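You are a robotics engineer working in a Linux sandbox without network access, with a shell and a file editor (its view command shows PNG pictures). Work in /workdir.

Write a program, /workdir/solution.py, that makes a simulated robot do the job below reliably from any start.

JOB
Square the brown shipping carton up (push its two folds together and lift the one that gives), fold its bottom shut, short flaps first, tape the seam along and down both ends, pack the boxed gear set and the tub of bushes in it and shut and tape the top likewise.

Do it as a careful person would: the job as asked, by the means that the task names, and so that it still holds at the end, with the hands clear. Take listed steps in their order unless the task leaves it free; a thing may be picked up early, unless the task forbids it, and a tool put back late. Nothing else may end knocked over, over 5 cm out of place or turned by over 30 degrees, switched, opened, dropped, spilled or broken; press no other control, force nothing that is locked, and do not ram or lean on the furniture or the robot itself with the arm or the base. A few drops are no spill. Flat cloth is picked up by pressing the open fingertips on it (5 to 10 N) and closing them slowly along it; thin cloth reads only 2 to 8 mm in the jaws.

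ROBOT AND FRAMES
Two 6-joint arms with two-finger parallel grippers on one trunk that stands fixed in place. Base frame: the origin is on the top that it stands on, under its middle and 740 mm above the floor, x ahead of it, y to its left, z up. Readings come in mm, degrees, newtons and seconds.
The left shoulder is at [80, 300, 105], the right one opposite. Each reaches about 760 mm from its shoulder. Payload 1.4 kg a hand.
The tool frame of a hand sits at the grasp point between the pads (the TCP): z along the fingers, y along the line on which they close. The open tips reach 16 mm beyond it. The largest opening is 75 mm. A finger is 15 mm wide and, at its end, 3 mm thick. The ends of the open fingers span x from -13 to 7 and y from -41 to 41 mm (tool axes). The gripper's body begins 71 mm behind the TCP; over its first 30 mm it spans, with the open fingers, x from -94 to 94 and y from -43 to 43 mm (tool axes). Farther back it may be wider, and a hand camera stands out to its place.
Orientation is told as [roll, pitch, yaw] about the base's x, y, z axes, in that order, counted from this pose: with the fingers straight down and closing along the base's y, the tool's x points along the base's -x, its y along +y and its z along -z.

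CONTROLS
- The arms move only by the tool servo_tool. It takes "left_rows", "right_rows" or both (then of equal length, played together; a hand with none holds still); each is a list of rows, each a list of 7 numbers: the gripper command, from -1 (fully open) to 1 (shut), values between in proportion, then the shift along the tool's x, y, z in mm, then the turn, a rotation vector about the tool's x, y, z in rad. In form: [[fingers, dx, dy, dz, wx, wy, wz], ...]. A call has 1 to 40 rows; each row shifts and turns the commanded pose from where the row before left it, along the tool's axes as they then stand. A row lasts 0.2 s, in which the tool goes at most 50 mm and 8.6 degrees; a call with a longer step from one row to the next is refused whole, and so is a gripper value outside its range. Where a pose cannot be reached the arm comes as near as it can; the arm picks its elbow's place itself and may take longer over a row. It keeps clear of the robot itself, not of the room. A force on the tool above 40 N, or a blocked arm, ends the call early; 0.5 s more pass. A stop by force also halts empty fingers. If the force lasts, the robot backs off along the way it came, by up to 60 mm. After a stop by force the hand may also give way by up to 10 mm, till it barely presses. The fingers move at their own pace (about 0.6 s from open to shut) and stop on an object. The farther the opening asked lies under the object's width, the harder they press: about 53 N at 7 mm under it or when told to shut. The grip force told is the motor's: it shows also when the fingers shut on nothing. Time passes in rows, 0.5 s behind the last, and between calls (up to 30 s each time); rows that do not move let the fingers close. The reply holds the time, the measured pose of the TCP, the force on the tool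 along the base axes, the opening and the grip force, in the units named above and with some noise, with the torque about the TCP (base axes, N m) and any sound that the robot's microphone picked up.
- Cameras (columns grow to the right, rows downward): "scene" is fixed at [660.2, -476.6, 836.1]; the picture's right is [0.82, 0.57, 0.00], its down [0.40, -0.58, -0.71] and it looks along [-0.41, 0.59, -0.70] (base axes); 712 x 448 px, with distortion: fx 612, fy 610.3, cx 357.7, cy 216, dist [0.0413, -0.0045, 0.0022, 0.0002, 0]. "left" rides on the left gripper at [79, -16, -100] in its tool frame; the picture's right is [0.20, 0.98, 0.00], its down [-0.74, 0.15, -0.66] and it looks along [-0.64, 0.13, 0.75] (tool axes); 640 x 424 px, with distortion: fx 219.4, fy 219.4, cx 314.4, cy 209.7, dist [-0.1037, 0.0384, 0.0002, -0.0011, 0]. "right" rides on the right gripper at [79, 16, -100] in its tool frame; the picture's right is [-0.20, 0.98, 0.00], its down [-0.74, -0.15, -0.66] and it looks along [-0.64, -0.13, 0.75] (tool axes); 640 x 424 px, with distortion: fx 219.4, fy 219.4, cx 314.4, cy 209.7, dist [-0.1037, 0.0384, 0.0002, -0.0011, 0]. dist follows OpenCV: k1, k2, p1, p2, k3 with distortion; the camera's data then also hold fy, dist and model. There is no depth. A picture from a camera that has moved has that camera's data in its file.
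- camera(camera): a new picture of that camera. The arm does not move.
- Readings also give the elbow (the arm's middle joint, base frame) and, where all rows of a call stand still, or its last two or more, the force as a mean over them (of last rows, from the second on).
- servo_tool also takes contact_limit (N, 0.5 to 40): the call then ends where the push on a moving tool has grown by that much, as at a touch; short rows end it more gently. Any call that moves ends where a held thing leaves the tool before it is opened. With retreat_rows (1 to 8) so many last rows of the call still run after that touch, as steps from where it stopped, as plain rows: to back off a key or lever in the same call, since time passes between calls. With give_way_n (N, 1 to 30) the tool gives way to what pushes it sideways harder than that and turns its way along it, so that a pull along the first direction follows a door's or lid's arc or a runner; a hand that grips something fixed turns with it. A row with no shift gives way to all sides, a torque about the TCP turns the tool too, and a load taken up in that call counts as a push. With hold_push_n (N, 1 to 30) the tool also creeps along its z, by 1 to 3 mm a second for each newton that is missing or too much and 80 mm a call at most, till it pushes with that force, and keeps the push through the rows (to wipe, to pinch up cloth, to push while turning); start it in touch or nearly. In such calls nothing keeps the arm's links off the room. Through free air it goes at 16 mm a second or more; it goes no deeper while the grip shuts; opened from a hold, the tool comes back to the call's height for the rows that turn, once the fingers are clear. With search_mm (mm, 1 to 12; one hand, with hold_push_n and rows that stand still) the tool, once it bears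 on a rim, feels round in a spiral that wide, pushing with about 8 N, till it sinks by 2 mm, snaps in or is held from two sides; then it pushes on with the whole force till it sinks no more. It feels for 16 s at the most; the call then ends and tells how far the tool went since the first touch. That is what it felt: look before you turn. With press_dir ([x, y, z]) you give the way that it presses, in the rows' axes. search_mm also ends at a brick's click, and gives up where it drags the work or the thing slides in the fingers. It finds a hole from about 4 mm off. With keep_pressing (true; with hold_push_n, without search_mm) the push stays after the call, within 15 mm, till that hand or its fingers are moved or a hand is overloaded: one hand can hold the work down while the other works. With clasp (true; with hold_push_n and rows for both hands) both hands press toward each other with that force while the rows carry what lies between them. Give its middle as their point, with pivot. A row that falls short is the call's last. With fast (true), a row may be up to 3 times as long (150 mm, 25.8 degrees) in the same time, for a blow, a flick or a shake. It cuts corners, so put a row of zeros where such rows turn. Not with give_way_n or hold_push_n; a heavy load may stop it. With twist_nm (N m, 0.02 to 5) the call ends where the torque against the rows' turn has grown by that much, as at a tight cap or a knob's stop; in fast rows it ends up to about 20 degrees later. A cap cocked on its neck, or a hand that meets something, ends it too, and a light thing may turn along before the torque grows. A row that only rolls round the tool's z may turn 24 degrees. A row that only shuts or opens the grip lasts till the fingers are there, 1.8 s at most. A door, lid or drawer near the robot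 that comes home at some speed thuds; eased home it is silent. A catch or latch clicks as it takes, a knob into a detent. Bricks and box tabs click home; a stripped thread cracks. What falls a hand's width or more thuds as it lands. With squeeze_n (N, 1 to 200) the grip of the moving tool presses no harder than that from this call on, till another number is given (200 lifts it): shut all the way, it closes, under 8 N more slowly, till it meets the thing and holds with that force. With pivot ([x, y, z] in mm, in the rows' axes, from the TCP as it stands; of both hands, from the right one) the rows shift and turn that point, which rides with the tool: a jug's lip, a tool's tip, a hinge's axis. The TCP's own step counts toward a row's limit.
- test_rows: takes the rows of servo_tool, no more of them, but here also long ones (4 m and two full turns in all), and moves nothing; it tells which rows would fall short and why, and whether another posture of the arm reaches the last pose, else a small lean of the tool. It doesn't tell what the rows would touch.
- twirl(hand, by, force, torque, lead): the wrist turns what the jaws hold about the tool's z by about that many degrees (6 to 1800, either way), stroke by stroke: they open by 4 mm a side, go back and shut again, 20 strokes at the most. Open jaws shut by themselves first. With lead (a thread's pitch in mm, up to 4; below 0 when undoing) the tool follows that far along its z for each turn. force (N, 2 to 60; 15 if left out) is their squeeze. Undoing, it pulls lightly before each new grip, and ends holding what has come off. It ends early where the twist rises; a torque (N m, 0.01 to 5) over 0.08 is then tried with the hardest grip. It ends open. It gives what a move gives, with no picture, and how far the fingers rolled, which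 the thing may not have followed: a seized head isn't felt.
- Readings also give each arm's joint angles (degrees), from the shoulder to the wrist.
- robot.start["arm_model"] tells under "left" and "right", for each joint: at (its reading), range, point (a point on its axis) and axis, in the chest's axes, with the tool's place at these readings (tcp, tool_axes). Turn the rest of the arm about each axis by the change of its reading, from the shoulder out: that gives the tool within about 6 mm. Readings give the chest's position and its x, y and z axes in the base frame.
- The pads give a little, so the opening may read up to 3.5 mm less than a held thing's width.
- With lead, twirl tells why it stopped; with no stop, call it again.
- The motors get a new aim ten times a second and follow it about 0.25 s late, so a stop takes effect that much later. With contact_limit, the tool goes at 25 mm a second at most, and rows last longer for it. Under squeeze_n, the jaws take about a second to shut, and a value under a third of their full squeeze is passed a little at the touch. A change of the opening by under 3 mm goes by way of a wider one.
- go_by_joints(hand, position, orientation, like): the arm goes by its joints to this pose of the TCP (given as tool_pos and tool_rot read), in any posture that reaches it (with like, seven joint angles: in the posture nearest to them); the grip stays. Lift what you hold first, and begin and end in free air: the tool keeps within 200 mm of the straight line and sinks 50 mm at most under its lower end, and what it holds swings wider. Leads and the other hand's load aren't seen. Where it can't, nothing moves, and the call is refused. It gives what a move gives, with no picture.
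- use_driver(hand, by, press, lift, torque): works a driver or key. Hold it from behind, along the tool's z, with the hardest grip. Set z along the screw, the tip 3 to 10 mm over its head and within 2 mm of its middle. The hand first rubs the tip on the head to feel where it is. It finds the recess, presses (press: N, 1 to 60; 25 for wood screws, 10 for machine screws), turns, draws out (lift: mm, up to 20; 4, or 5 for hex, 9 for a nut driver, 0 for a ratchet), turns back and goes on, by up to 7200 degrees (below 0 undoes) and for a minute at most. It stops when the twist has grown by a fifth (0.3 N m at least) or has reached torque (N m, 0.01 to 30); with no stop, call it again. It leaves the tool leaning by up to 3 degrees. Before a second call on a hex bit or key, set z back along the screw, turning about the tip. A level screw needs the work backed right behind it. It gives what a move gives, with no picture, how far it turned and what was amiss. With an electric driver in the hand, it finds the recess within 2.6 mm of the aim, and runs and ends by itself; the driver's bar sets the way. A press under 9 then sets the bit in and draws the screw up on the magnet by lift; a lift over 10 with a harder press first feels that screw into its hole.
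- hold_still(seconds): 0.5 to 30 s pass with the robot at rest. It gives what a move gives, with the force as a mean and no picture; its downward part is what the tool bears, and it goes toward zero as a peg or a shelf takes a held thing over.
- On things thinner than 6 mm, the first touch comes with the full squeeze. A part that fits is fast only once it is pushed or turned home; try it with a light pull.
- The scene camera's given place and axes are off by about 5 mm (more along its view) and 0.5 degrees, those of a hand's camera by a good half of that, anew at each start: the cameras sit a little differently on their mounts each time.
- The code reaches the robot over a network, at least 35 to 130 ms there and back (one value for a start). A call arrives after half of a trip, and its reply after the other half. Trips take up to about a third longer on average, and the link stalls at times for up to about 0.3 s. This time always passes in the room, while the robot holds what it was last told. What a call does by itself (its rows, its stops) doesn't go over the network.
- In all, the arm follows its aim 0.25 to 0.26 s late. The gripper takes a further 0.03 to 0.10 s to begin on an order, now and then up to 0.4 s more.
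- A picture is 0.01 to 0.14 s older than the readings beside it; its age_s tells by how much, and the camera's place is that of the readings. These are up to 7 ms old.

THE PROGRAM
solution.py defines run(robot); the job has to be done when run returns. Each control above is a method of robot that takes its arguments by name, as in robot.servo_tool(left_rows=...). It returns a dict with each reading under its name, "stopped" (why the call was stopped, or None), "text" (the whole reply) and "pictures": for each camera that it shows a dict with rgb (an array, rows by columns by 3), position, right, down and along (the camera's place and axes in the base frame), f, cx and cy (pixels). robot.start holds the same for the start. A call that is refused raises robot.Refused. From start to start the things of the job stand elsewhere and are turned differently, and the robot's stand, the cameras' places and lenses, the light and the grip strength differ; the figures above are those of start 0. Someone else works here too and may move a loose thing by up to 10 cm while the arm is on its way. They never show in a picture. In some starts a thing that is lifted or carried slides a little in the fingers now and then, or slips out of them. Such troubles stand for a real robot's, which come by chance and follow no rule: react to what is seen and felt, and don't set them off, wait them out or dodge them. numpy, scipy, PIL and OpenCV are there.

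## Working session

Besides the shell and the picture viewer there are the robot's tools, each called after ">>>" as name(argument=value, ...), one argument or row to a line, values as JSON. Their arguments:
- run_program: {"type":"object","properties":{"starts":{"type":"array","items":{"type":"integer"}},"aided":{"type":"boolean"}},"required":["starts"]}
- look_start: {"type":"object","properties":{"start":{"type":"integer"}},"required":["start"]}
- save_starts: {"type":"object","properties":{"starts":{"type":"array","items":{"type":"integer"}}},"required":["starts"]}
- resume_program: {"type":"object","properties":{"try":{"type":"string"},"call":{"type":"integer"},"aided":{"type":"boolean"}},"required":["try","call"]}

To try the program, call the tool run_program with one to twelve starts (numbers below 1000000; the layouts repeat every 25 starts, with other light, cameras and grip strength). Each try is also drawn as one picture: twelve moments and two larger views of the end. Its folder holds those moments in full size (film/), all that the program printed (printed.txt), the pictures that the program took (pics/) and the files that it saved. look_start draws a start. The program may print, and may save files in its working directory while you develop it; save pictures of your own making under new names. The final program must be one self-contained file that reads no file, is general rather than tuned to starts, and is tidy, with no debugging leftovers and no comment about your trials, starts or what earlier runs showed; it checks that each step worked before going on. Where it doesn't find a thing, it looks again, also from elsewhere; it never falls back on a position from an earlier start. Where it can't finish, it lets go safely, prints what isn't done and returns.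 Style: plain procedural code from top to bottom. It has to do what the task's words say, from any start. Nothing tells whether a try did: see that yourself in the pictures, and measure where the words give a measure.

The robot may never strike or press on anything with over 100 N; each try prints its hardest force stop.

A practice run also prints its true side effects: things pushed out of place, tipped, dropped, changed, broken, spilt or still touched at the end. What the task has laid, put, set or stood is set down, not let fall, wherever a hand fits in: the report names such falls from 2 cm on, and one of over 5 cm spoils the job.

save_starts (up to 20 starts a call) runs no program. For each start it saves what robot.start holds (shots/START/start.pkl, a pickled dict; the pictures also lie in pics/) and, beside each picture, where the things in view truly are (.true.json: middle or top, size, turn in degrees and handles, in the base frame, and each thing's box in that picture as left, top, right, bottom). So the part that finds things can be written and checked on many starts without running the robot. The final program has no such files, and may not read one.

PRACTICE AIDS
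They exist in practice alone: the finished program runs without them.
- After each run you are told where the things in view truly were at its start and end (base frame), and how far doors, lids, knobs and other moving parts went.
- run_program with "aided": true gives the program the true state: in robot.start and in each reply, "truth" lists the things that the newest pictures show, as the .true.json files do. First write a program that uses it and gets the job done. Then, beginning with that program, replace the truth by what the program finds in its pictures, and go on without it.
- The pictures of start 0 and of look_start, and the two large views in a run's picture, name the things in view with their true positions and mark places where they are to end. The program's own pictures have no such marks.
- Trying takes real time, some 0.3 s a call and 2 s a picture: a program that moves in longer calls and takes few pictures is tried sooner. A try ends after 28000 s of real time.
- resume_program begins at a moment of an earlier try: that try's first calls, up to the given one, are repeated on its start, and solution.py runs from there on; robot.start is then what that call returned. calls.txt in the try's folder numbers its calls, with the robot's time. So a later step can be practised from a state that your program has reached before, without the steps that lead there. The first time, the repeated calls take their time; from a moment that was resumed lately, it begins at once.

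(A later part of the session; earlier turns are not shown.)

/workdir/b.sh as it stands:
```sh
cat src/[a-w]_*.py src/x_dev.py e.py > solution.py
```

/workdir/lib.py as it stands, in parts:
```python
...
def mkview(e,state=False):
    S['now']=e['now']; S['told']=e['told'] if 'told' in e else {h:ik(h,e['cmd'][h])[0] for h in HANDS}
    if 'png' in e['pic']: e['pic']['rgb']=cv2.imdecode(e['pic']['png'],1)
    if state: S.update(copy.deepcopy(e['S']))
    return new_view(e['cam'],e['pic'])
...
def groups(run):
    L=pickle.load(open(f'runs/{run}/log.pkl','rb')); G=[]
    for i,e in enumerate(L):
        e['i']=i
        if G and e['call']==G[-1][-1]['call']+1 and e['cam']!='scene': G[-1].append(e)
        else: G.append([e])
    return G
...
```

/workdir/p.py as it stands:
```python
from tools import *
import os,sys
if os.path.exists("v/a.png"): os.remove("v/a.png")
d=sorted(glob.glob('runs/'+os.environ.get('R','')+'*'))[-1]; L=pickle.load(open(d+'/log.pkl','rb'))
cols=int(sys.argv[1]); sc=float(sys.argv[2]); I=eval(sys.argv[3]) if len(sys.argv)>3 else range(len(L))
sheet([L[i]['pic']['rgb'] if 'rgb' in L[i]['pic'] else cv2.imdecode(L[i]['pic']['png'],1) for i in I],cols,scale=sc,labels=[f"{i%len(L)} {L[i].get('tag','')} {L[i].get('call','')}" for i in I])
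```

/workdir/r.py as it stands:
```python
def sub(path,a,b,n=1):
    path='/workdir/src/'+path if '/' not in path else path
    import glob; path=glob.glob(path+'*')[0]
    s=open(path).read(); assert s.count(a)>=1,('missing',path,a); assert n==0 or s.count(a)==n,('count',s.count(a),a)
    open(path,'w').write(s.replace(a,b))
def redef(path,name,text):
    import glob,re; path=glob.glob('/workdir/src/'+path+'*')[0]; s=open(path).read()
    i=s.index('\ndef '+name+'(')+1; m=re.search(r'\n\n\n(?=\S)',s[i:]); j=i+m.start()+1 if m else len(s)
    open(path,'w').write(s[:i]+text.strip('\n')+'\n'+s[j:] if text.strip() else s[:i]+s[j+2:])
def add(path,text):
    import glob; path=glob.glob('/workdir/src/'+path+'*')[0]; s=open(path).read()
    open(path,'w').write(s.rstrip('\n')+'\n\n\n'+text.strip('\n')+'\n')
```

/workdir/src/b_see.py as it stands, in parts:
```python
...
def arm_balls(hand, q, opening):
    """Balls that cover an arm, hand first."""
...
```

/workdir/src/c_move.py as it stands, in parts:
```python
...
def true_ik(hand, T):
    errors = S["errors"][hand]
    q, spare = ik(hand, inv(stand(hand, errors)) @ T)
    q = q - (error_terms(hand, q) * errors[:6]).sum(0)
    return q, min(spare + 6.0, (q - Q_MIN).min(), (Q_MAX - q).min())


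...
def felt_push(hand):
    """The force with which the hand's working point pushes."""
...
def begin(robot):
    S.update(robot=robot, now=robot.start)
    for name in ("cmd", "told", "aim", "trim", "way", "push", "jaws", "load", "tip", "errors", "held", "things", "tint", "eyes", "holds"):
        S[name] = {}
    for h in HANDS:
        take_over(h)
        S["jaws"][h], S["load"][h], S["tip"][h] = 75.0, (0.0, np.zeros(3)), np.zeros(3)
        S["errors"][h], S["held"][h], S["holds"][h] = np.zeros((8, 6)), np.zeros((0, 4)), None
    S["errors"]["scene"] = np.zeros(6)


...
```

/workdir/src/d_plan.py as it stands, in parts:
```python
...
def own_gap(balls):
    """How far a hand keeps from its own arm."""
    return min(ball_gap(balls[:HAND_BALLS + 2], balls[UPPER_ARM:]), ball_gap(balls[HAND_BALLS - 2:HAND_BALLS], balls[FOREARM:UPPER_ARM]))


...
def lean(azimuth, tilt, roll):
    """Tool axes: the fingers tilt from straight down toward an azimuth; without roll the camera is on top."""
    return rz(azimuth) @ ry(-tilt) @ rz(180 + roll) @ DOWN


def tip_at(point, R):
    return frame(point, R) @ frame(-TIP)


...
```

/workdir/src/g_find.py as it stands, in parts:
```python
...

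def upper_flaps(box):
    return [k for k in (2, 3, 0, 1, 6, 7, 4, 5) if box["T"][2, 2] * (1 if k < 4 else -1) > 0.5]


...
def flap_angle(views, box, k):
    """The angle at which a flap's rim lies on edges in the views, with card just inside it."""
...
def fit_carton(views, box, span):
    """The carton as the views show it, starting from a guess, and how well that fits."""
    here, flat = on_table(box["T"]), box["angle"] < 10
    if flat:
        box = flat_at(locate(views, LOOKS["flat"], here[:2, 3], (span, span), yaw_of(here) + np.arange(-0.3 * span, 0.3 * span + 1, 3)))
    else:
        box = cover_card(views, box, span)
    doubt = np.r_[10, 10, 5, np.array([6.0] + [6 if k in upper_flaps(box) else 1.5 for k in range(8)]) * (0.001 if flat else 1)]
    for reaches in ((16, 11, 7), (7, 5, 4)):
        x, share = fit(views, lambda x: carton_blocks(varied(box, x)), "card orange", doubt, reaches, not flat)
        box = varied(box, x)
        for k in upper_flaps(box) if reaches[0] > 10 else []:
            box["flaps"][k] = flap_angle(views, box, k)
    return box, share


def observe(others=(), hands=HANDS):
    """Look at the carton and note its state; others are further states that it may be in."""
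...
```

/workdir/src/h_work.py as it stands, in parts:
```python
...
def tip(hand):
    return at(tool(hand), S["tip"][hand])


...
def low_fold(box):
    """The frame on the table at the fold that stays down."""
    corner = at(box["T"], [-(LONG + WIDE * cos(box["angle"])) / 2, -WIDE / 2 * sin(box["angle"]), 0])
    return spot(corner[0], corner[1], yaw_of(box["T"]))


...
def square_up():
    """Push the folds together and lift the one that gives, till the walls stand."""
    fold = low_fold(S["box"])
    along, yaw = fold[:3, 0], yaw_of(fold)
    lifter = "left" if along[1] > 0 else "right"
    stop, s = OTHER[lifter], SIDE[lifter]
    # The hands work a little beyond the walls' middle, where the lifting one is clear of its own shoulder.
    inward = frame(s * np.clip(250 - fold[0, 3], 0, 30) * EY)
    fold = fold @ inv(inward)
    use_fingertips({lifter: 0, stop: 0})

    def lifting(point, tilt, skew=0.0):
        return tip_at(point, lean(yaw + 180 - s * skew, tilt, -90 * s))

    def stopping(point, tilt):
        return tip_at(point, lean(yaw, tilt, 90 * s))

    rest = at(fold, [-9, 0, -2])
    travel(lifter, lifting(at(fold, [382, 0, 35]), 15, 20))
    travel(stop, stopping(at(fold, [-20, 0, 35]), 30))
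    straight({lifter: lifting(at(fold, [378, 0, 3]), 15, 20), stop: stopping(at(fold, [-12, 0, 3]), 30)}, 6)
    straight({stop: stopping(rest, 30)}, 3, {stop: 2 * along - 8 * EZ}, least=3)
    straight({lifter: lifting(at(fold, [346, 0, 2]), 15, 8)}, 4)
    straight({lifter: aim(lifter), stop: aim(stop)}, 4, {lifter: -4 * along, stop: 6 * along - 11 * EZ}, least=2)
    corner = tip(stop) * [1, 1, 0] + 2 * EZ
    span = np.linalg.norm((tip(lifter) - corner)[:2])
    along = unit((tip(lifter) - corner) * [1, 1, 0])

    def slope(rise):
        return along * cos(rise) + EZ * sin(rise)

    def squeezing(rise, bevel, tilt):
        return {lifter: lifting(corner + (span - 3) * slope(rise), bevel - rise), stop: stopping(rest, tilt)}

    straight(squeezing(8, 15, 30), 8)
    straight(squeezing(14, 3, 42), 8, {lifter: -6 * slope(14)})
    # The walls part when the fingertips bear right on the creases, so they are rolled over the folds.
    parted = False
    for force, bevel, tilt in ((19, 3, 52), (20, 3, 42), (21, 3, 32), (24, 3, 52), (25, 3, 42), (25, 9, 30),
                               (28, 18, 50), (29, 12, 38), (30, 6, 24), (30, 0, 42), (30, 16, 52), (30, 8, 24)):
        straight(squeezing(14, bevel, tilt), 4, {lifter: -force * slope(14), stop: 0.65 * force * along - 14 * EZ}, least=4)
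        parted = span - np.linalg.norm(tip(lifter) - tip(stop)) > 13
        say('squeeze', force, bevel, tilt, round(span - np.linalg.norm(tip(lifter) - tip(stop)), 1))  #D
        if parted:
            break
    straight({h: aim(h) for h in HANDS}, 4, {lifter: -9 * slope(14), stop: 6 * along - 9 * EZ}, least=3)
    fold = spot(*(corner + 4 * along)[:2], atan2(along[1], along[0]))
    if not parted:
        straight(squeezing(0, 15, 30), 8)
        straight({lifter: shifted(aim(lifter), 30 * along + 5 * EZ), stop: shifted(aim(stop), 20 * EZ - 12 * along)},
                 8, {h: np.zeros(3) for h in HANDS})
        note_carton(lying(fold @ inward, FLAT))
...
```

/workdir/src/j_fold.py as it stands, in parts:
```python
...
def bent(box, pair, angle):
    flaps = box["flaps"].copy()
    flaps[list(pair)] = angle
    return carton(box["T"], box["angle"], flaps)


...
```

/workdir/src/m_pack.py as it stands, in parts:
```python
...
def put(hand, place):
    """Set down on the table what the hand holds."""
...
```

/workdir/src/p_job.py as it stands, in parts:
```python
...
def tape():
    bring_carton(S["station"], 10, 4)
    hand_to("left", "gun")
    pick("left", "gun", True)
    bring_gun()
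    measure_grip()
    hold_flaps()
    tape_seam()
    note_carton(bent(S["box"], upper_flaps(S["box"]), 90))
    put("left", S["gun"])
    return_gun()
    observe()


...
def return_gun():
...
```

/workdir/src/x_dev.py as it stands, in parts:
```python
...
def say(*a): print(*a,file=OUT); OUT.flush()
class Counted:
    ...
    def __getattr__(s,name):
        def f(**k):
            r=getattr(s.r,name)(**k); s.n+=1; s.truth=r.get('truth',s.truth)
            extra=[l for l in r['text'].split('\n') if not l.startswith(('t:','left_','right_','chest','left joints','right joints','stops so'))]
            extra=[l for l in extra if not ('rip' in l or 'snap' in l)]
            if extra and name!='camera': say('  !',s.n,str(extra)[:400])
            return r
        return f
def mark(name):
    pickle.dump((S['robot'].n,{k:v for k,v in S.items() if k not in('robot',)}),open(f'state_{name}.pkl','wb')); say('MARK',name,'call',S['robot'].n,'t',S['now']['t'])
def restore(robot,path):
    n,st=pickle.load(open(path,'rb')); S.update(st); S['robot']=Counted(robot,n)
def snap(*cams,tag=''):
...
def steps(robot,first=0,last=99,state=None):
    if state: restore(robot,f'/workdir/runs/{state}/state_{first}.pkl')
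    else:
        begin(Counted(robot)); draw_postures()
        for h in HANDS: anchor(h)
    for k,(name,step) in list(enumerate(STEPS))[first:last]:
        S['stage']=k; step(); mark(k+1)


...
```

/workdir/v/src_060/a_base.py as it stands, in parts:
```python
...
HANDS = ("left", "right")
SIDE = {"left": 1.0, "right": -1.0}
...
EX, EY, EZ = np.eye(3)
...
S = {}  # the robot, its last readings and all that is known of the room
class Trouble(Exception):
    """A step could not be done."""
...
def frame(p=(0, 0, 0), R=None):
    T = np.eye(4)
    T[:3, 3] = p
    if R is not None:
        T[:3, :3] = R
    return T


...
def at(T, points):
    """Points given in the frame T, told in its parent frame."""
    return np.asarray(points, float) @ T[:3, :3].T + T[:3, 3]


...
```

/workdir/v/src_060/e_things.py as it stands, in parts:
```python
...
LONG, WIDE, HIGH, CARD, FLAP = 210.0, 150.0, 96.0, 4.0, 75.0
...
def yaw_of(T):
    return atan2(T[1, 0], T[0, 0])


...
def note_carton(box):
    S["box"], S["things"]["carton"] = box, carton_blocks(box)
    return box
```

```bash
cd /workdir && cat > o.sh <<'E'
# o.sh RUN_start FROM_MARK [TO_MARK]
awk -v a="$2" -v b="${3:-99}" '/^MARK/{m=$2} (m+0>=a+0 && m+0<b+0){print}' runs/$1/out.txt | sed 's/-0\. / 0 /g; s/\. / /g; s/\.\]/]/g; s/  */ /g; s/\[ /[/g' | cut -c1-200
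E
sh o.sh 062_start9 2; for s in 0 6 22; do echo; sh o.sh 062_start$s 2; done
```

```text
MARK 2 call 80 t 163.9
 V 0.97 [220 220 7] yaw 89 a 2 [0 0 0 0 0 0 0 0] | err [5 5 0] 0.7 -0.0 [0 0 0 0 0 0 0 0]
 91 192.2 l aim [235 20 11] d [-3.4 21.8 -1.2] push [-0.2 -4.8 -6.3] 74.5 
 92 194.0 l aim [238 -3 11] d [-3.1 18.7 -1.2] push [-0.1 -4.3 -5.3] 74.5 
 93 194.8 l aim [238 1 11] d [-2.9 15.5 0.5] push [-0.1 -3.9 -5.3] 74.5 
 95 196.5 l aim [235 20 11] d [2.1 -3.4 0.9] push [-0.8 0.3 -4.1] 74.5 
 V 0.94 [234 93 7] yaw 90 a 2 [0 0 0 0 0 0 0 0] | err [4 5 0] 0.5 -0.0 [0 0 0 0 0 0 0 0]
 108 214.2 l aim [235 60 11] d [-4.9 10 0.6] push [0.7 -3.4 -5.6] 74.4 
 109 215.4 l aim [240 50 11] d [-8.4 13.9 0.4] push [1 -3.7 -5.3] 74.5 
 110 216.4 l aim [244 45 11] d [-10.7 15.7 0 ] push [1.3 -3.9 -5.5] 74.5 
 112 218.2 l aim [235 60 11] d [-0.9 1.5 1.4] push [-0.2 -0.1 -3.9] 74.5 
 V 0.91 [234 63 7] yaw 91 a 2 [0 0 0 0 0 0 0 0] | err [3 5 0] 0.5 -0.0 [0 0 0 0 0 0 0 0]
squeeze 19 3 52 20.9
 133 260.4 l aim [248 52 136] d [2.3 -13 -7.5] push [0.9 -1.4 -0.3] 0.0 
 T [237 -52 77] rpy [89 1 92] a 114.8 [3 0 0 0 0 0 1 0]
 T [237 13 72] rpy [90 1 92] a 63.5 [1 0 0 0 0 0 1 0]
 139 272.2 l aim [248 42 145] d [3.1 -1.7 -4.6] push [-0.3 -0.3 -3.8] 36.1 
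 T [240 -40 78] rpy [90 1 93] a 107.1 [1 0 0 0 0 0 1 0]
 T [240 -41 75] rpy [90 0 92] a 106.2 [1 0 0 0 0 0 1 0]
 143 295.3 l aim [249 -20 99] d [2.8 8.4 1 ] push [-1.1 -4.4 -10.5] 35.9 
 T [240 -73 57] rpy [90 0 93] a 135.0 [1 0 0 0 0 0 1 0]
 144 298.7 l aim [248 91 147] d [1.6 -2.8 -0.9] push [-0.4 0.9 -2 ] 36.1 
 T [237 -22 78] rpy [90 0 93] a 93.2 [1 0 0 0 0 0 1 0]
 V 0.84 [240 -16 79] yaw 92 a 92 [1 -1 -1 1 1 0 0 0] | err [3 3 0] 0.6 1.4 [0 -1 -1 1 1 0 -1 0]
MARK 3 call 150 t 304.5
easiest left 36 [-90 58 -60]
easiest right 28 [90 50 80]
slack 0.2
 on [-18 -10 8] [18 -4 4]
 on [-15 -11 8] [17 -4 6]
 T [231 85 78] rpy [90 0 88] a 79.0 [1 0 0 0 0 0 1 0]
 V 0.91 [235 89 78] yaw 89 a 79 [0 -1 -1 1 1 0 0 -0] | err [4 4 0] 0.5 0.1 [-1 -1 -1 1 1 0 -1 0]
easiest left 28 [-65 58 -80]
slack 5.0
 on [2 -11 14] [10 -6 -8]
 on [-5 -10 3] [11 -7 -7]
 T [234 83 124] rpy [0 0 87] a 96.4 [1 0 0 0 0 0 5 -3]
 V 0.82 [235 85 123] yaw 86 a 96 [2 0 -1 0 1 0 2 -0] | err [3 2 -1] 0.9 0.9 [1 0 -1 0 1 0 0 1]
easiest left 14 [30 52 180]
easiest right 17 [0 52 180]
bend 146 [-9 -13]
 T [236 81 124] rpy [0 0 86] a 91.6 [154 150 -2 -2 0 0 1 0]
 T [236 81 124] rpy [0 0 86] a 91.3 [153 150 -2 -2 0 0 1 0]
 V 0.73 [241 83 123] yaw 86 a 92 [93 90 1 -2 1 -1 1 0] | err [5 3 -1] 0.3 0.3 [0 -1 2 0 1 -1 1 0]
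easiest left 26 [-75 50 -135]
easiest right 31 [90 58 -135]
slack 2.8
 on [2 -10 13] [11 -6 10]
 on [10 -12 11] [12 -2 15]
 T [243 85 128] rpy [0 -2 33] a 92.4 [93 91 -1 -1 0 0 1 0]
 V 0.89 [248 90 122] yaw 33 a 92 [91 91 -1 0 2 1 2 1] | err [3 3 -2] 0.1 -0.3 [-2 1 0 2 2 1 1 1]
easiest left 25 [0 60 90]
easiest right 24 [15 60 60]
bend 40 [2 6]
 T [245 85 124] rpy [0 0 36] a 92.4 [93 91 34 32 0 0 1 0]
bend 92 [-4 -2]
 T [244 86 123] rpy [0 0 36] a 92.4 [93 91 90 90 0 0 -1 2]
 T [243 87 123] rpy [0 0 36] a 92.3 [93 91 90 90 0 0 -1 2]
 V 0.84 [247 89 122] yaw 36 a 90 [94 94 53 53 3 1 1 2] | err [4 3 -1] 0.3 -0.4 [1 3 0 0 3 1 2 0]
MARK 4 call 213 t 467.1
find gun [188.8 546.1] -170 [0.5 0.2 -0.2] 0.86 0.82
 G centre [-2 4 25] handle [-95 -13 34] torques [-58 17 -11 7 -2 2]
grip [2.7 0.4 -0.1 0.2 -0.4 -0.1] 0.54
 G centre [-1 5 30] handle [-94 -13 31] torques [-58 19 -9 9 -2 2]
 V 0.85 [246 90 122] yaw 36 a 90 [95 89 47 54 2 1 -1 2] | err [3 4 -1] 0.2 -0.4 [2 -1 -6 0 2 1 0 0]
easiest right 41 [35 48]
 T [245 86 123] rpy [0 0 37] a 92.1 [92 91 90 87 0 0 0 0]
roll -121.0 -50.0 5 [-118 -2 -45] [0 0.5 -0.8] 
roll -121.0 -50.0 5 [-113 -2 -46] [4.2 3.5 -1 ] heard: rip
roll -115.21340503185917 -9 5 [-108 -1 -7] [3.7 4.1 -0.3] heard: rip
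 T [247 88 125] rpy [0 1 37] a 92.1 [92 91 90 90 0 0 0 0]
roll -115.21340503185917 3 5 [-110 -1 5] [0.4 0.3 -1.2] 
roll -115.21340503185917 23.0 5 [-108 0 23] [-0.3 0 -0.9] 
roll -90.21340503185917 19.0 5 [-85 -3 27] [-0.9 0.4 0 ] 
roll -90.21340503185917 12.0 5 [-81 1 10] [-0.1 -0.3 -7.2] heard: rip
 T [246 85 123] rpy [0 0 36] a 92.2 [92 91 90 90 0 0 1 -0]
roll 0 12.0 25 [-1 0 8] [-0.1 -0.2 -6.7] heard: rip, rip, rip, rip, rip
roll 60 12.0 40 [63 -1 8] [0 0.3 -4.8] heard: rip, rip, rip
easiest right 27 [45 35]
roll 60 12.0 42 [66 -3 8] [0 0.6 -4 ] 
roll 94.0 12.0 48 [97 -2 7] [0 0.1 -5.5] heard: rip, rip
roll 110.0 12.0 48 [118 -4 5] [-0.3 -0.2 -5.4] 
roll 121.0 10.0 50 [125 -4 4] [-0.1 0.8 0.4] 
roll 130.0 -12.0 52 [132 -4 -10] [0.1 0.6 0.3] 
roll 121.0 -13 52 [125 -3 -13] [-0.7 -0.7 -0.8] 
roll 121.0 -13 52 [122 -3 -12] [-5.2 -4 -1.4] heard: rip
roll 121.0 -50.0 52 [123 -5 -43] [-5.4 -3.7 -2 ] heard: rip, rip
 T [245 85 123] rpy [0 0 36] a 92.2 [92 91 90 90 0 0 0 0]
roll 121.0 -50.0 42 [122 -5 -47] [-5.6 -2.9 -1.8] 
roll 121.0 -50.0 35 [123 -4 -47] [-5.6 -2.8 -1.9] heard: snap
roll 129.0 -50.0 35 [127 -2 -52] [-0.1 0.9 0.3] 
roll 146.0 -30.0 45 [146 -4 -33] [-0.2 1.1 0.7] 
 V 0.9 [247 84 122] yaw 36 a 92 [92 92 93 94 1 0 1 1] | err [3 4 -1] 0.2 -0.7 [-1 1 2 4 1 0 1 0]
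MARK 5 call 282 t 602.0
easiest left 25 [-75 42 -80]
easiest right 31 [90 58 -135]
slack 3.7
 on [2 -13 17] [-4 -3 20]
 on [15 -10 14] [-7 -5 21]
 T [255 85 123] rpy [0 0 89] a 92.2 [92 91 90 90 0 0 0 0]
 V 0.78 [259 88 121] yaw 88 a 92 [92 68 87 90 2 1 1 2] | err [4 3 -2] 0.7 0.3 [0 -23 -4 -1 2 1 1 2]
easiest left 29 [-65 58 -80]
slack 2.0
 on [-10 -11 -4] [8 -8 -12]
 on [-3 -11 7] [7 -6 -9]
 T [237 82 80] rpy [90 1 91] a 92.2 [91 90 90 90 0 0 0 0]
 V 0.66 [239 84 79] yaw 90 a 92 [92 68 87 90 2 1 1 3] | err [2 3 0] 0.6 -0.3 [1 -22 -4 0 2 1 1 3]
easiest left 41 [-75 58 -60]
slack 2.1
 on [-6 -10 6] [10 -8 4]
 on [6 -11 2] [8 -5 5]
 T [235 80 68] rpy [178 1 92] a 92.2 [91 90 90 90 0 0 0 0]
 V 0.36 [242 78 75] yaw 89 a 99 [92 68 87 89 30 37 13 18] | err [6 -3 24] 2.0 6.6 [2 -21 -3 -1 30 37 13 18]
 V 0.35 [268 90 79] yaw 92 a 86 [92 73 89 92 4 1 2 5] | err [31 10 28] 90.0 -6.5 [2 -17 -1 1 4 1 1 5]
EXC Trouble('the carton is not seen as it should be') run:2173 > trial:2244 > steps:2239 > turn_over:2105 > stand_carton:2058 > observe:1274
real 616

MARK 2 call 87 t 169.4
 V 0.94 [162 132 7] yaw 88 a 2 [0 0 0 0 0 0 0 -0] | err [-1 2 0] 0.5 0.0 [0 0 0 0 0 0 0 0]
 100 195.3 l aim [235 20 11] d [0.1 5.3 1 ] push [1.5 -2.3 -5.9] 75.0 
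 101 196.5 l aim [235 14 11] d [-0.3 10.6 1.2] push [1.6 -2.8 -6.2] 75.1 
 102 197.5 l aim [235 9 11] d [0.8 12.8 1.2] push [1.4 -3 -6 ] 75.1 
 103 198.5 l aim [235 20 11] d [1.1 2.7 1 ] push [-0.2 -0.1 -4.2] 75.1 
 V 0.99 [233 67 7] yaw 86 a 2 [0 0 0 0 0 0 0 0] | err [-1 4 0] 0.8 -0.0 [0 0 0 0 0 0 0 0]
 ! 120 ['stopped in row 5 (right hand): the force on the tool passed its limit at 42 N (the readings are from after the stop); the commanded pose is now the measured one']
EXC Trouble('the robot stopped short (stopped in row 5 (right hand): the force on the tool passed its limit at 42 N (the readings are from after the stop); the commanded pose is now the measured one)'
real 211

MARK 2 call 88 t 165.7
 V 0.89 [133 -171 7] yaw -101 a 2 [0 0 0 0 0 0 0 -0] | err [11 2 0] 0.5 0.0 [0 0 0 0 0 0 0 0]
 98 191.3 r aim [220 -20 11] d [-22.6 -20 2.5] push [4.1 3.3 -8.6] 74.9 
 99 193.5 r aim [244 1 11] d [-22.2 -16.1 2.2] push [4.2 3 -7.1] 74.9 
 100 194.5 r aim [243 -3 11] d [-18.9 -11.3 3.2] push [3.8 2.6 -7.6] 74.9 
 102 196.4 r aim [220 -20 11] d [4 4.1 4.6] push [-0.2 -0.1 -7 ] 74.8 
 V 0.98 [209 -64 7] yaw -100 a 2 [0 0 0 0 0 0 0 0] | err [10 2 0] 1.0 -0.0 [0 0 0 0 0 0 0 0]
 113 212.5 r aim [220 -60 11] d [-5.6 -3 3.5] push [2.9 1.2 -8.2] 74.7 
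 114 213.5 r aim [226 -57 11] d [-9.8 -6.3 3.6] push [3.3 1.5 -8.5] 74.6 
 115 214.5 r aim [230 -53 11] d [-10.5 -8.2 3.6] push [3.4 1.7 -8.8] 74.6 
 116 215.4 r aim [220 -60 11] d [0.5 -3 3.8] push [0 0.6 -7 ] 74.7 
 V 0.98 [220 -59 7] yaw -94 a 2 [0 0 0 0 0 0 0 -0] | err [9 2 0] 1.2 -0.0 [0 0 0 0 0 0 0 0]
 ! 127 ["right hand out of reach, approached as far as the arm can: row 4 (row 4: the arm would meet the robot's body; short by 5.0 mm and 0.0 degrees)"]
EXC Trouble('the robot stopped short (out of reach)') trial:2244 > steps:2239 > square:2032 > square_up:1351 > straight:393 > through:2203 > through:385 > follow:377 > send:361
real 226

MARK 2 call 68 t 140.5
 V 0.97 [118 -100 7] yaw -112 a 2 [0 0 0 0 0 0 0 0] | err [-1 2 0] 1.1 -0.0 [0 0 0 0 0 0 0 0]
 80 167.6 r aim [205 -20 11] d [-11.6 -8.6 2.4] push [3.3 2 -6 ] 74.8 
 81 168.9 r aim [217 -11 11] d [-18.9 -15.8 2 ] push [4.3 2.7 -6.3] 74.7 
 82 170.1 r aim [225 -4 11] d [-15 -15 2.1] push [3.6 2.7 -6.1] 74.8 
 84 171.8 r aim [205 -20 11] d [5.4 -0.2 2.4] push [-1 0 -3.8] 75.0 
 V 0.93 [209 -59 7] yaw -95 a 2 [0 0 0 0 0 0 0 0] | err [-1 2 0] 1.0 -0.0 [0 0 0 0 0 0 0 0]
 ! 95 ["right hand out of reach, approached as far as the arm can: row 4 (row 4: the arm would meet the robot's body; short by 6.0 mm and 0.0 degrees)"]
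EXC Trouble('the robot stopped short (out of reach)') trial:2244 > steps:2239 > square:2032 > square_up:1351 > straight:393 > through:2203 > through:385 > follow:377 > send:361
real 191
```

```bash
cd /workdir && cat > t15b.py <<'E'
from lib import *
for run in ('062_start6','062_start22','062_start9'):
  g=[g for g in groups(run) if g[0]['tag']==2 and g[0]['S']['box']['angle']<10][-1]
  views=[mkview(e,True) for e in g]; box=fit_carton(views,S['box'],110)[0]
  f=low_fold(box); yaw=yaw_of(f); h='left' if f[1,0]>0 else 'right'; s=SIDE[h]
  print(run,np.clip(250-f[0,3],0,30))
  for off in (np.clip(250-f[0,3],0,30),30):
   for skew in (20,8,-12,-20,-28):
    fold=f@frame(-s*off*EY)
    def lifting(point, tilt, skew=0.0): return tip_at(point, lean(yaw + 180 - s * skew, tilt, -90 * s))
    P=[lifting(at(fold,[382,0,35]),15,skew),lifting(at(fold,[378,0,3]),15,skew),lifting(at(fold,[360,0,3]),15,skew*.7),lifting(at(fold,[346,0,2]),15,skew*.4),lifting(at(fold,[356,0,25]),11,skew*.2),lifting(at(fold,[356,0,50]),7,0)]
    print(round(off),skew,[round(own_gap(arm_balls(h,true_ik(h,T)[0],0))) for T in P],[round(true_ik(h,T)[1]) for T in P])
E
python3 t15b.py; tail -4 runs/062_start0/calls.txt | cut -c1-300
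```

```text
062_start6 18.501759272689668
19 20 [13, 5, 10, 20, 31, 45] [24, 33, 35, 37, 31, 24]
19 8 [13, 4, 14, 24, 33, 45] [26, 35, 37, 36, 31, 24]
19 -12 [30, 19, 26, 32, 37, 45] [29, 33, 33, 34, 32, 24]
19 -20 [40, 29, 33, 35, 39, 45] [30, 31, 32, 33, 32, 24]
19 -28 [49, 39, 40, 39, 40, 45] [31, 29, 31, 32, 32, 24]
30 20 [22, 16, 20, 28, 38, 51] [25, 33, 35, 38, 31, 25]
30 8 [22, 14, 22, 31, 40, 51] [27, 35, 37, 38, 32, 25]
30 -12 [37, 27, 34, 39, 44, 51] [30, 35, 36, 36, 32, 25]
30 -20 [46, 36, 40, 42, 45, 51] [31, 33, 34, 36, 32, 25]
30 -28 [55, 46, 47, 46, 47, 51] [32, 31, 33, 35, 33, 25]
062_start22 25.73794335720268
26 20 [14, 5, 11, 21, 32, 48] [26, 34, 36, 37, 32, 26]
26 8 [15, 5, 15, 25, 34, 48] [27, 36, 36, 36, 32, 26]
26 -12 [31, 20, 28, 33, 38, 48] [30, 32, 33, 34, 33, 26]
26 -20 [40, 29, 34, 37, 40, 48] [31, 30, 32, 33, 33, 26]
26 -28 [49, 40, 42, 41, 42, 48] [32, 29, 30, 32, 33, 26]
30 20 [17, 9, 14, 24, 35, 50] [26, 34, 37, 38, 32, 26]
30 8 [18, 8, 18, 28, 37, 50] [28, 36, 37, 37, 33, 26]
30 -12 [34, 23, 30, 36, 41, 50] [31, 33, 34, 35, 33, 26]
30 -20 [42, 32, 37, 39, 42, 50] [32, 31, 32, 34, 33, 26]
30 -28 [51, 42, 44, 43, 44, 50] [32, 29, 31, 33, 33, 26]
062_start9 13.303190746771122
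13 20 [34, 30, 33, 40, 48, 60] [25, 33, 36, 38, 32, 26]
13 8 [34, 28, 35, 43, 51, 60] [27, 36, 37, 39, 33, 26]
13 -12 [48, 40, 45, 50, 54, 60] [31, 38, 38, 39, 33, 26]
13 -20 [58, 48, 51, 53, 56, 60] [32, 36, 37, 38, 33, 26]
13 -28 [66, 58, 58, 56, 57, 60] [34, 34, 36, 37, 34, 26]
30 20 [47, 46, 48, 54, 60, 71] [25, 33, 35, 38, 32, 26]
30 8 [47, 44, 50, 56, 62, 71] [28, 36, 37, 39, 33, 26]
30 -12 [60, 54, 59, 62, 66, 71] [32, 40, 41, 41, 33, 26]
30 -20 [69, 61, 64, 65, 68, 71] [33, 39, 40, 42, 34, 26]
30 -28 [78, 70, 70, 69, 69, 71] [35, 37, 39, 41, 34, 26]
117 219.5 s servo_tool
118 221.6 s servo_tool
119 223.2 s servo_tool
120 225.0 s servo_tool
```

```bash
cd /workdir && cat > ed.py <<'E'
from r import *
sub('h_','np.clip(250 - fold[0, 3], 0, 30)','np.clip(228 - at(fold, [LONG + WIDE, 0, 0])[0], 0, 28)')
sub('h_','[382, 0, 35]), 15, 20))','[382, 0, 35]), 15, -24))')
sub('h_','[378, 0, 3]), 15, 20)','[378, 0, 3]), 15, -24)')
sub('h_','[346, 0, 2]), 15, 8)','[346, 0, 2]), 15, -4)')
sub('h_','''        say('squeeze', force, bevel, tilt, round(span - np.linalg.norm(tip(lifter) - tip(stop)), 1))  #D
''','''        say('squeeze', force, bevel, tilt, round(span - np.linalg.norm(tip(lifter) - tip(stop)), 1), *[(np.round(S["now"][h + "_ft_force"]), felt_push(h).round()) for h in (lifter, stop)])  #D
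''')
sub('h_','''((19, 3, 52), (20, 3, 42),''','''((12, 3, 46), (16, 3, 49), (19, 3, 52), (20, 3, 42),''')
sub('h_','0.65 * force * along - 14 * EZ}, least=4)','0.7 * force * along - 12 * EZ}, least=3)')
redef('g_','upper_flaps','''
def loose_flaps(box):
    """The flaps that are on top and not taped, long ones first."""
    return [k for k in (2, 3, 0, 1, 6, 7, 4, 5) if box["T"][2, 2] * (1 if k < 4 else -1) > 0.5 and k not in S["taped"]]
''')
sub('g_','''    doubt = np.r_[10, 10, 5, np.array([6.0] + [6 if k in upper_flaps(box) else 1.5 for k in range(8)]) * (0.001 if flat else 1)]
''','''    bends = [6 if k in loose_flaps(box) else 0.001 if k in S["taped"] else 1 for k in range(8)]
    doubt = np.r_[10, 10, 5, np.array([6.0] + bends) * (0.001 if flat else 1)]
''')
sub('g_','''        for k in upper_flaps(box) if reaches[0] > 10 else []:
            box["flaps"][k] = flap_angle(views, box, k)
''','''        for k in loose_flaps(box) if reaches[0] > 10 else []:
            covered = k % 4 < 2 and box["flaps"][k // 4 * 4 + np.array([2, 3])].max() > 70
            box["flaps"][k] = 90 if covered else flap_angle(views, box, k)
''')
sub('p_','''    note_carton(bent(S["box"], upper_flaps(S["box"]), 90))
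    put("left", S["gun"])
    return_gun()
    observe()
''','''    flaps = loose_flaps(S["box"])
    note_carton(bent(S["box"], flaps, 90))
    put("left", S["gun"])
    return_gun()
    if observe()["flaps"][flaps].min() < 78:
        raise Trouble("the tape does not hold the flaps")
    S["taped"] += flaps
    note_carton(bent(S["box"], flaps, 90))
''')
sub('c_','S.update(robot=robot, now=robot.start)','S.update(robot=robot, now=robot.start, taped=[])')
sub('x_','''            if extra and name!='camera': say('  !',s.n,str(extra)[:400])
''','''            if extra and name!='camera': say('  !',s.n,str(extra)[:400])
            F=[round(float(np.linalg.norm(r.get(h+'_ft_force',0)))) for h in HANDS]
            if max(F)>25 and name!='camera': say('  F',s.n,F,[f.name for f in traceback.extract_stack() if f.name not in ('send','follow','through','straight','f')][-1])
''')
sub('x_',"S.update(st); S['robot']","S['taped']=[]; S.update(st); S['robot']")
E
python3 ed.py; cat > e.py <<'E'
def trial(robot):
    restore(robot,'/workdir/runs/062_start9/state_5.pkl'); S['taped']=[0,1,2,3]; note_carton(bent(S['box'],range(4),90))
    steps(robot,5,state=True)
E
python3 - <<'E'
from r import *
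sub('x_',"""    if state: restore(""","""    if state is True: pass
    elif state: restore(""")
E
sh b.sh
```

```text
(no output)
```

>>> resume_program(
  try="062_start9",
  call=282,
  aided=true,
)

```text
start 9: the program ran to its end; ended at 933 s after 169 calls; force stops 0; side effects: order box back top is still touched; order box front top is still touched; picture: runs/063_start9/film.png
truly, at the start (base frame, mm): brown shipping carton middle [215.0, 140.0, 2.0], turned 90.0 degrees; boxed gear set middle [346.0, -104.0, 18.0], turned 88.0 degrees; brown shipping carton inside top [257.0, 140.0, 79.0], turned 90.0 degrees; tub of bushes middle [132.0, -51.0, 19.0], turned 80.0 degrees; brown shipping carton back bottom flap middle [301.0, 290.0, 11.0], turned to 0.0 degrees (shut 90.0, open 0.0); blue plug middle [325.0, -444.0, 7.0], turned -90.0 degrees; brown shipping carton back wall middle [215.0, 290.0, 11.0], turned to 178.0 degrees (shut 90.0, open 0.0); brown shipping carton front bottom flap middle [301.0, 140.0, 2.0], turned to 0.0 degrees (shut 90.0, open 0.0); brown shipping carton left bottom flap middle [297.0, 110.0, 8.0], turned to 0.0 degrees (shut 90.0, open 0.0); blue plug middle [325.0, -496.0, 7.0], turned -90.0 degrees; brown shipping carton left wall middle [215.0, 110.0, 8.0], turned to 2.0 degrees (shut 90.0, open 0.0); brown shipping carton back top flap middle [129.0, 290.0, 11.0], turned to 0.0 degrees (shut 90.0, open 0.0); blue motor lead middle [201.0, -470.0, 3.0]; brown shipping carton front top flap middle [129.0, 140.0, 2.0], turned to 0.0 degrees (shut 90.0, open 0.0); brown shipping carton left top flap middle [133.0, 110.0, 8.0], turned to 0.0 degrees (shut 90.0, open 0.0); red tape gun middle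 [186.0, 541.0, 29.0], turned -170.0 degrees
truly, at the end (base frame, mm): brown shipping carton middle [242.0, 122.0, 50.0], turned 27.0 degrees; tub of bushes middle [238.0, 7.0, 26.0], turned 83.0 degrees; brown shipping carton front top flap middle [242.0, 121.0, 136.0], turned to 2.3 degrees (shut 90.0, open 0.0); brown shipping carton left top flap middle [214.0, 20.0, 96.0], turned to 88.0 degrees (shut 90.0, open 0.0); brown shipping carton back top flap middle [296.0, 4.0, 128.0], turned to 37.9 degrees (shut 90.0, open 0.0); brown shipping carton left wall middle [179.0, 4.0, 50.0], turned to 91.8 degrees (shut 90.0, open 0.0); brown shipping carton back wall middle [307.0, -17.0, 50.0], turned to 88.2 degrees (shut 90.0, open 0.0); brown shipping carton right top flap middle [335.0, 85.0, 99.0], turned to 83.4 degrees (shut 90.0, open 0.0); brown shipping carton left bottom flap middle [214.0, 20.0, 6.0], turned to 89.7 degrees (shut 90.0, open 0.0); brown shipping carton right bottom flap middle [335.0, 84.0, 6.0], turned to 89.7 degrees (shut 90.0, open 0.0); brown shipping carton right wall middle [370.0, 101.0, 50.0], turned to 91.8 degrees (shut 90.0, open 0.0); carton leaflet middle [-164.0, 215.0, 133.0], turned 90.0 degrees; red tape gun middle [182.0, 542.0, 29.0], turned -169.0 degrees
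truly, parts that move: brown shipping carton back bottom flap turns from 90 (shut) to 0 (open) degrees: 0 at the start, -1.5 to 90.4 on the way, 89.9 at the end; brown shipping carton back wall turns from 90 (shut) to 0 (open) degrees: 178 at the start, 45 to 178 on the way, 88.2 at the end; brown shipping carton front bottom flap turns from 90 (shut) to 0 (open) degrees: 0 at the start, -1.5 to 90.4 on the way, 90 at the end; brown shipping carton left bottom flap turns from 90 (shut) to 0 (open) degrees: 0 at the start, 0 to 153.8 on the way, 89.7 at the end; brown shipping carton left wall turns from 90 (shut) to 0 (open) degrees: 2 at the start, 2 to 135 on the way, 91.8 at the end; brown shipping carton back top flap turns from 90 (shut) to 0 (open) degrees: 0 at the start, -3.2 to 38.2 on the way, 37.9 at the end; brown shipping carton front top flap turns from 90 (shut) to 0 (open) degrees: 0 at the start, -1.4 to 5.2 on the way, 2.3 at the end; brown shipping carton left top flap turns from 90 (shut) to 0 (open) degrees: 0 at the start, 0 to 129 on the way, 88 at the end
```

```bash
cd /workdir; ls runs | tail -1; sh o.sh $(ls runs | tail -1) 0
```

```text
063_start9
easiest left 25 [-75 42 -80]
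easiest right 31 [90 58 -135]
slack 3.6
 on [1 -14 17] [-5 -3 20]
 on [7 -10 13] [-7 -6 20]
 T [250 85 123] rpy [0 0 91] a 92.2 [92 91 90 90 0 0 0 -0]
 V 0.86 [254 88 121] yaw 91 a 92 [90 90 90 90 2 1 1 1] | err [4 3 -2] 0.6 0.2 [-2 -1 0 0 2 1 1 1]
easiest left 29 [-65 58 -80]
slack 3.0
 on [-9 -10 -6] [7 -7 -12]
 on [-2 -11 5] [7 -6 -9]
 T [238 80 79] rpy [90 0 90] a 92.2 [91 90 90 90 0 0 1 -0]
 V 0.85 [240 83 79] yaw 89 a 92 [90 90 90 90 2 1 1 2] | err [2 3 0] 0.7 -0.2 [-1 0 0 0 2 1 0 2]
easiest left 26 [-90 50 -60]
slack 2.2
 on [-6 -10 9] [9 -8 4]
 on [7 -10 3] [8 -6 5]
 T [235 80 51] rpy [-180 0 91] a 92.2 [91 90 90 90 0 0 1 -0]
 V 0.82 [239 82 52] yaw 91 a 93 [90 90 90 90 -1 -2 2 1] | err [4 2 1] 0.4 0.4 [0 0 0 0 -1 -2 1 1]
easiest left 26 [-105 42 -35]
easiest right 21 [90 58 -135]
slack 1.8
 on [11 -11 -18] [-10 -6 -13]
 on [23 -13 -17] [-8 -3 -27]
 T [233 102 51] rpy [-180 0 43] a 92.2 [90 90 90 90 0 0 1 -0]
 V 0.88 [237 106 51] yaw 42 a 93 [90 90 90 90 -2 0 2 1] | err [4 3 0] 0.2 0.9 [0 0 0 0 -2 0 1 1]
easiest left 28 [-90 58 -80]
easiest right 24 [75 58 -135]
slack 1.0
 on [4 -14 -21] [5 -3 -19]
 on [13 -13 -17] [5 -3 -23]
 T [245 91 51] rpy [180 0 43] a 92.2 [90 90 90 90 0 0 1 -0]
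 V 0.89 [249 94 50] yaw 43 a 94 [90 90 90 90 -1 1 1 -0] | err [4 3 -1] 0.2 1.3 [0 0 0 0 -1 1 0 0]
MARK 6 call 346 t 750.2
find gear set [348.5 -267.7] 89 [-2.7 1.5 -1.1] 0.4 0.85
 V 0.9 [249 93 50] yaw 43 a 93 [90 90 90 90 0 0 1 0] | err [4 2 -1] 0.2 1.0 [0 0 0 0 0 0 0 0]
 365 781.1 r aim [287 129 189] d [-1.9 -1.6 -3.7] push [0.6 0.6 0.3] 53.6 
 366 782.5 r aim [294 136 171] d [-0.5 -0.3 -0.1] push [0.4 0.6 0 ] 53.6 
 367 784.3 r aim [294 136 121] d [-0.6 -1.2 0.6] push [0.4 0.7 0 ] 53.6 
 368 785.6 r aim [288 130 86] d [0.5 -3.1 -2.6] push [0.6 1.1 0.1] 53.6 
 369 787.2 r aim [288 130 44] d [-0.6 -2.3 0.1] push [0.5 0.6 0.1] 53.6 
 370 788.6 r aim [288 130 33] d [0.6 0.2 5.1] push [0.9 1.2 -1.1] 53.6 
 T [245 91 51] rpy [180 0 43] a 92.2 [90 90 90 90 0 0 1 -0]
MARK 7 call 377 t 796.4
find tub [322.7 482 ] 0 [2.7 2 0 ] 0.74 0.73
find tub [323.4 481.9] 0 [0.7 -0.2 0 ] 0.78 0.73
 V 0.8 [249 96 50] yaw 43 a 93 [90 90 90 90 -2 3 2 -1] | err [4 5 -1] 0.4 0.6 [0 0 0 0 -2 3 1 -1]
 404 835.2 l aim [216 52 190] d [1 -2.3 1 ] push [-0.7 -0.4 -0.4] 52.9 
 405 836.4 l aim [206 49 171] d [2.3 -4.1 1.8] push [-0.8 0 -0.2] 52.9 
 406 838.2 l aim [203 54 121] d [2.3 -3.4 1 ] push [-0.8 -0.2 -0.1] 52.9 
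 407 839.6 l aim [209 59 86] d [0 -3.8 0.6] push [-0.1 0.1 1.1] 52.9 
 408 841.2 l aim [212 55 44] d [2.3 -2 1.4] push [-0.6 -0.7 -0.1] 52.9 
 409 842.5 l aim [214 52 34] d [1.8 -3.8 4.6] push [-0.3 -0.8 -1.1] 52.9 
 T [245 91 51] rpy [180 0 43] a 92.2 [90 90 90 90 0 0 1 -0]
MARK 8 call 416 t 850.3
 V 0.8 [249 94 50] yaw 43 a 93 [90 90 90 90 -3 1 1 0] | err [4 3 -1] 0.1 0.7 [0 0 0 0 -3 1 0 0]
easiest left 11 [45 45 180]
easiest right 24 [-15 60 180]
bend 130 [-7 -4]
 T [246 91 50] rpy [180 0 43] a 92.2 [90 90 90 90 129 130 1 -0]
 T [246 91 50] rpy [180 0 43] a 92.2 [90 90 90 90 129 131 1 -0]
 V 0.83 [250 94 50] yaw 43 a 93 [90 90 90 90 77 80 1 1] | err [5 2 -0] 0.3 0.4 [0 0 0 0 0 1 0 1]
easiest right 2 48
 T [246 91 50] rpy [180 0 43] a 92.2 [90 90 90 90 94 94 1 -0]
 T [243 94 51] rpy [180 0 42] a 92.2 [90 90 90 90 95 95 1 35]
 444 920.1 r aim [222 17 138] d [3.6 -3.3 3.7] push [-1.1 0.7 0.5] 8.0 
easiest left 23 [0 52 135]
 ! 451 ['stopped in row 18 (right hand): the held thing left the tool; the commanded pose is now the measured one']
EXC Trouble('the robot stopped short (stopped in row 18 (right hand): the held thing left the tool; the commanded pose is now the measured one)') trial:2256 > steps:2249 > fold_top:2087 > fold_long:16
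real 222
```

```bash
cd /workdir && ls runs/063_start9 runs/063_start9/film; R=063 python3 p.py 3 0.8 'range(-6,0)'
```

```text
runs/063_start9:
calls.txt
film
film.png
log.pkl
out.txt
pics
printed.txt
solution.py
state_6.pkl
state_7.pkl
state_8.pkl

runs/063_start9/film:
00_0s.png
01_47s.png
02_86s.png
03_142s.png
04_208s.png
05_295s.png
06_459s.png
07_632s.png
08_750s.png
09_802s.png
10_856s.png
11_933s.png
```

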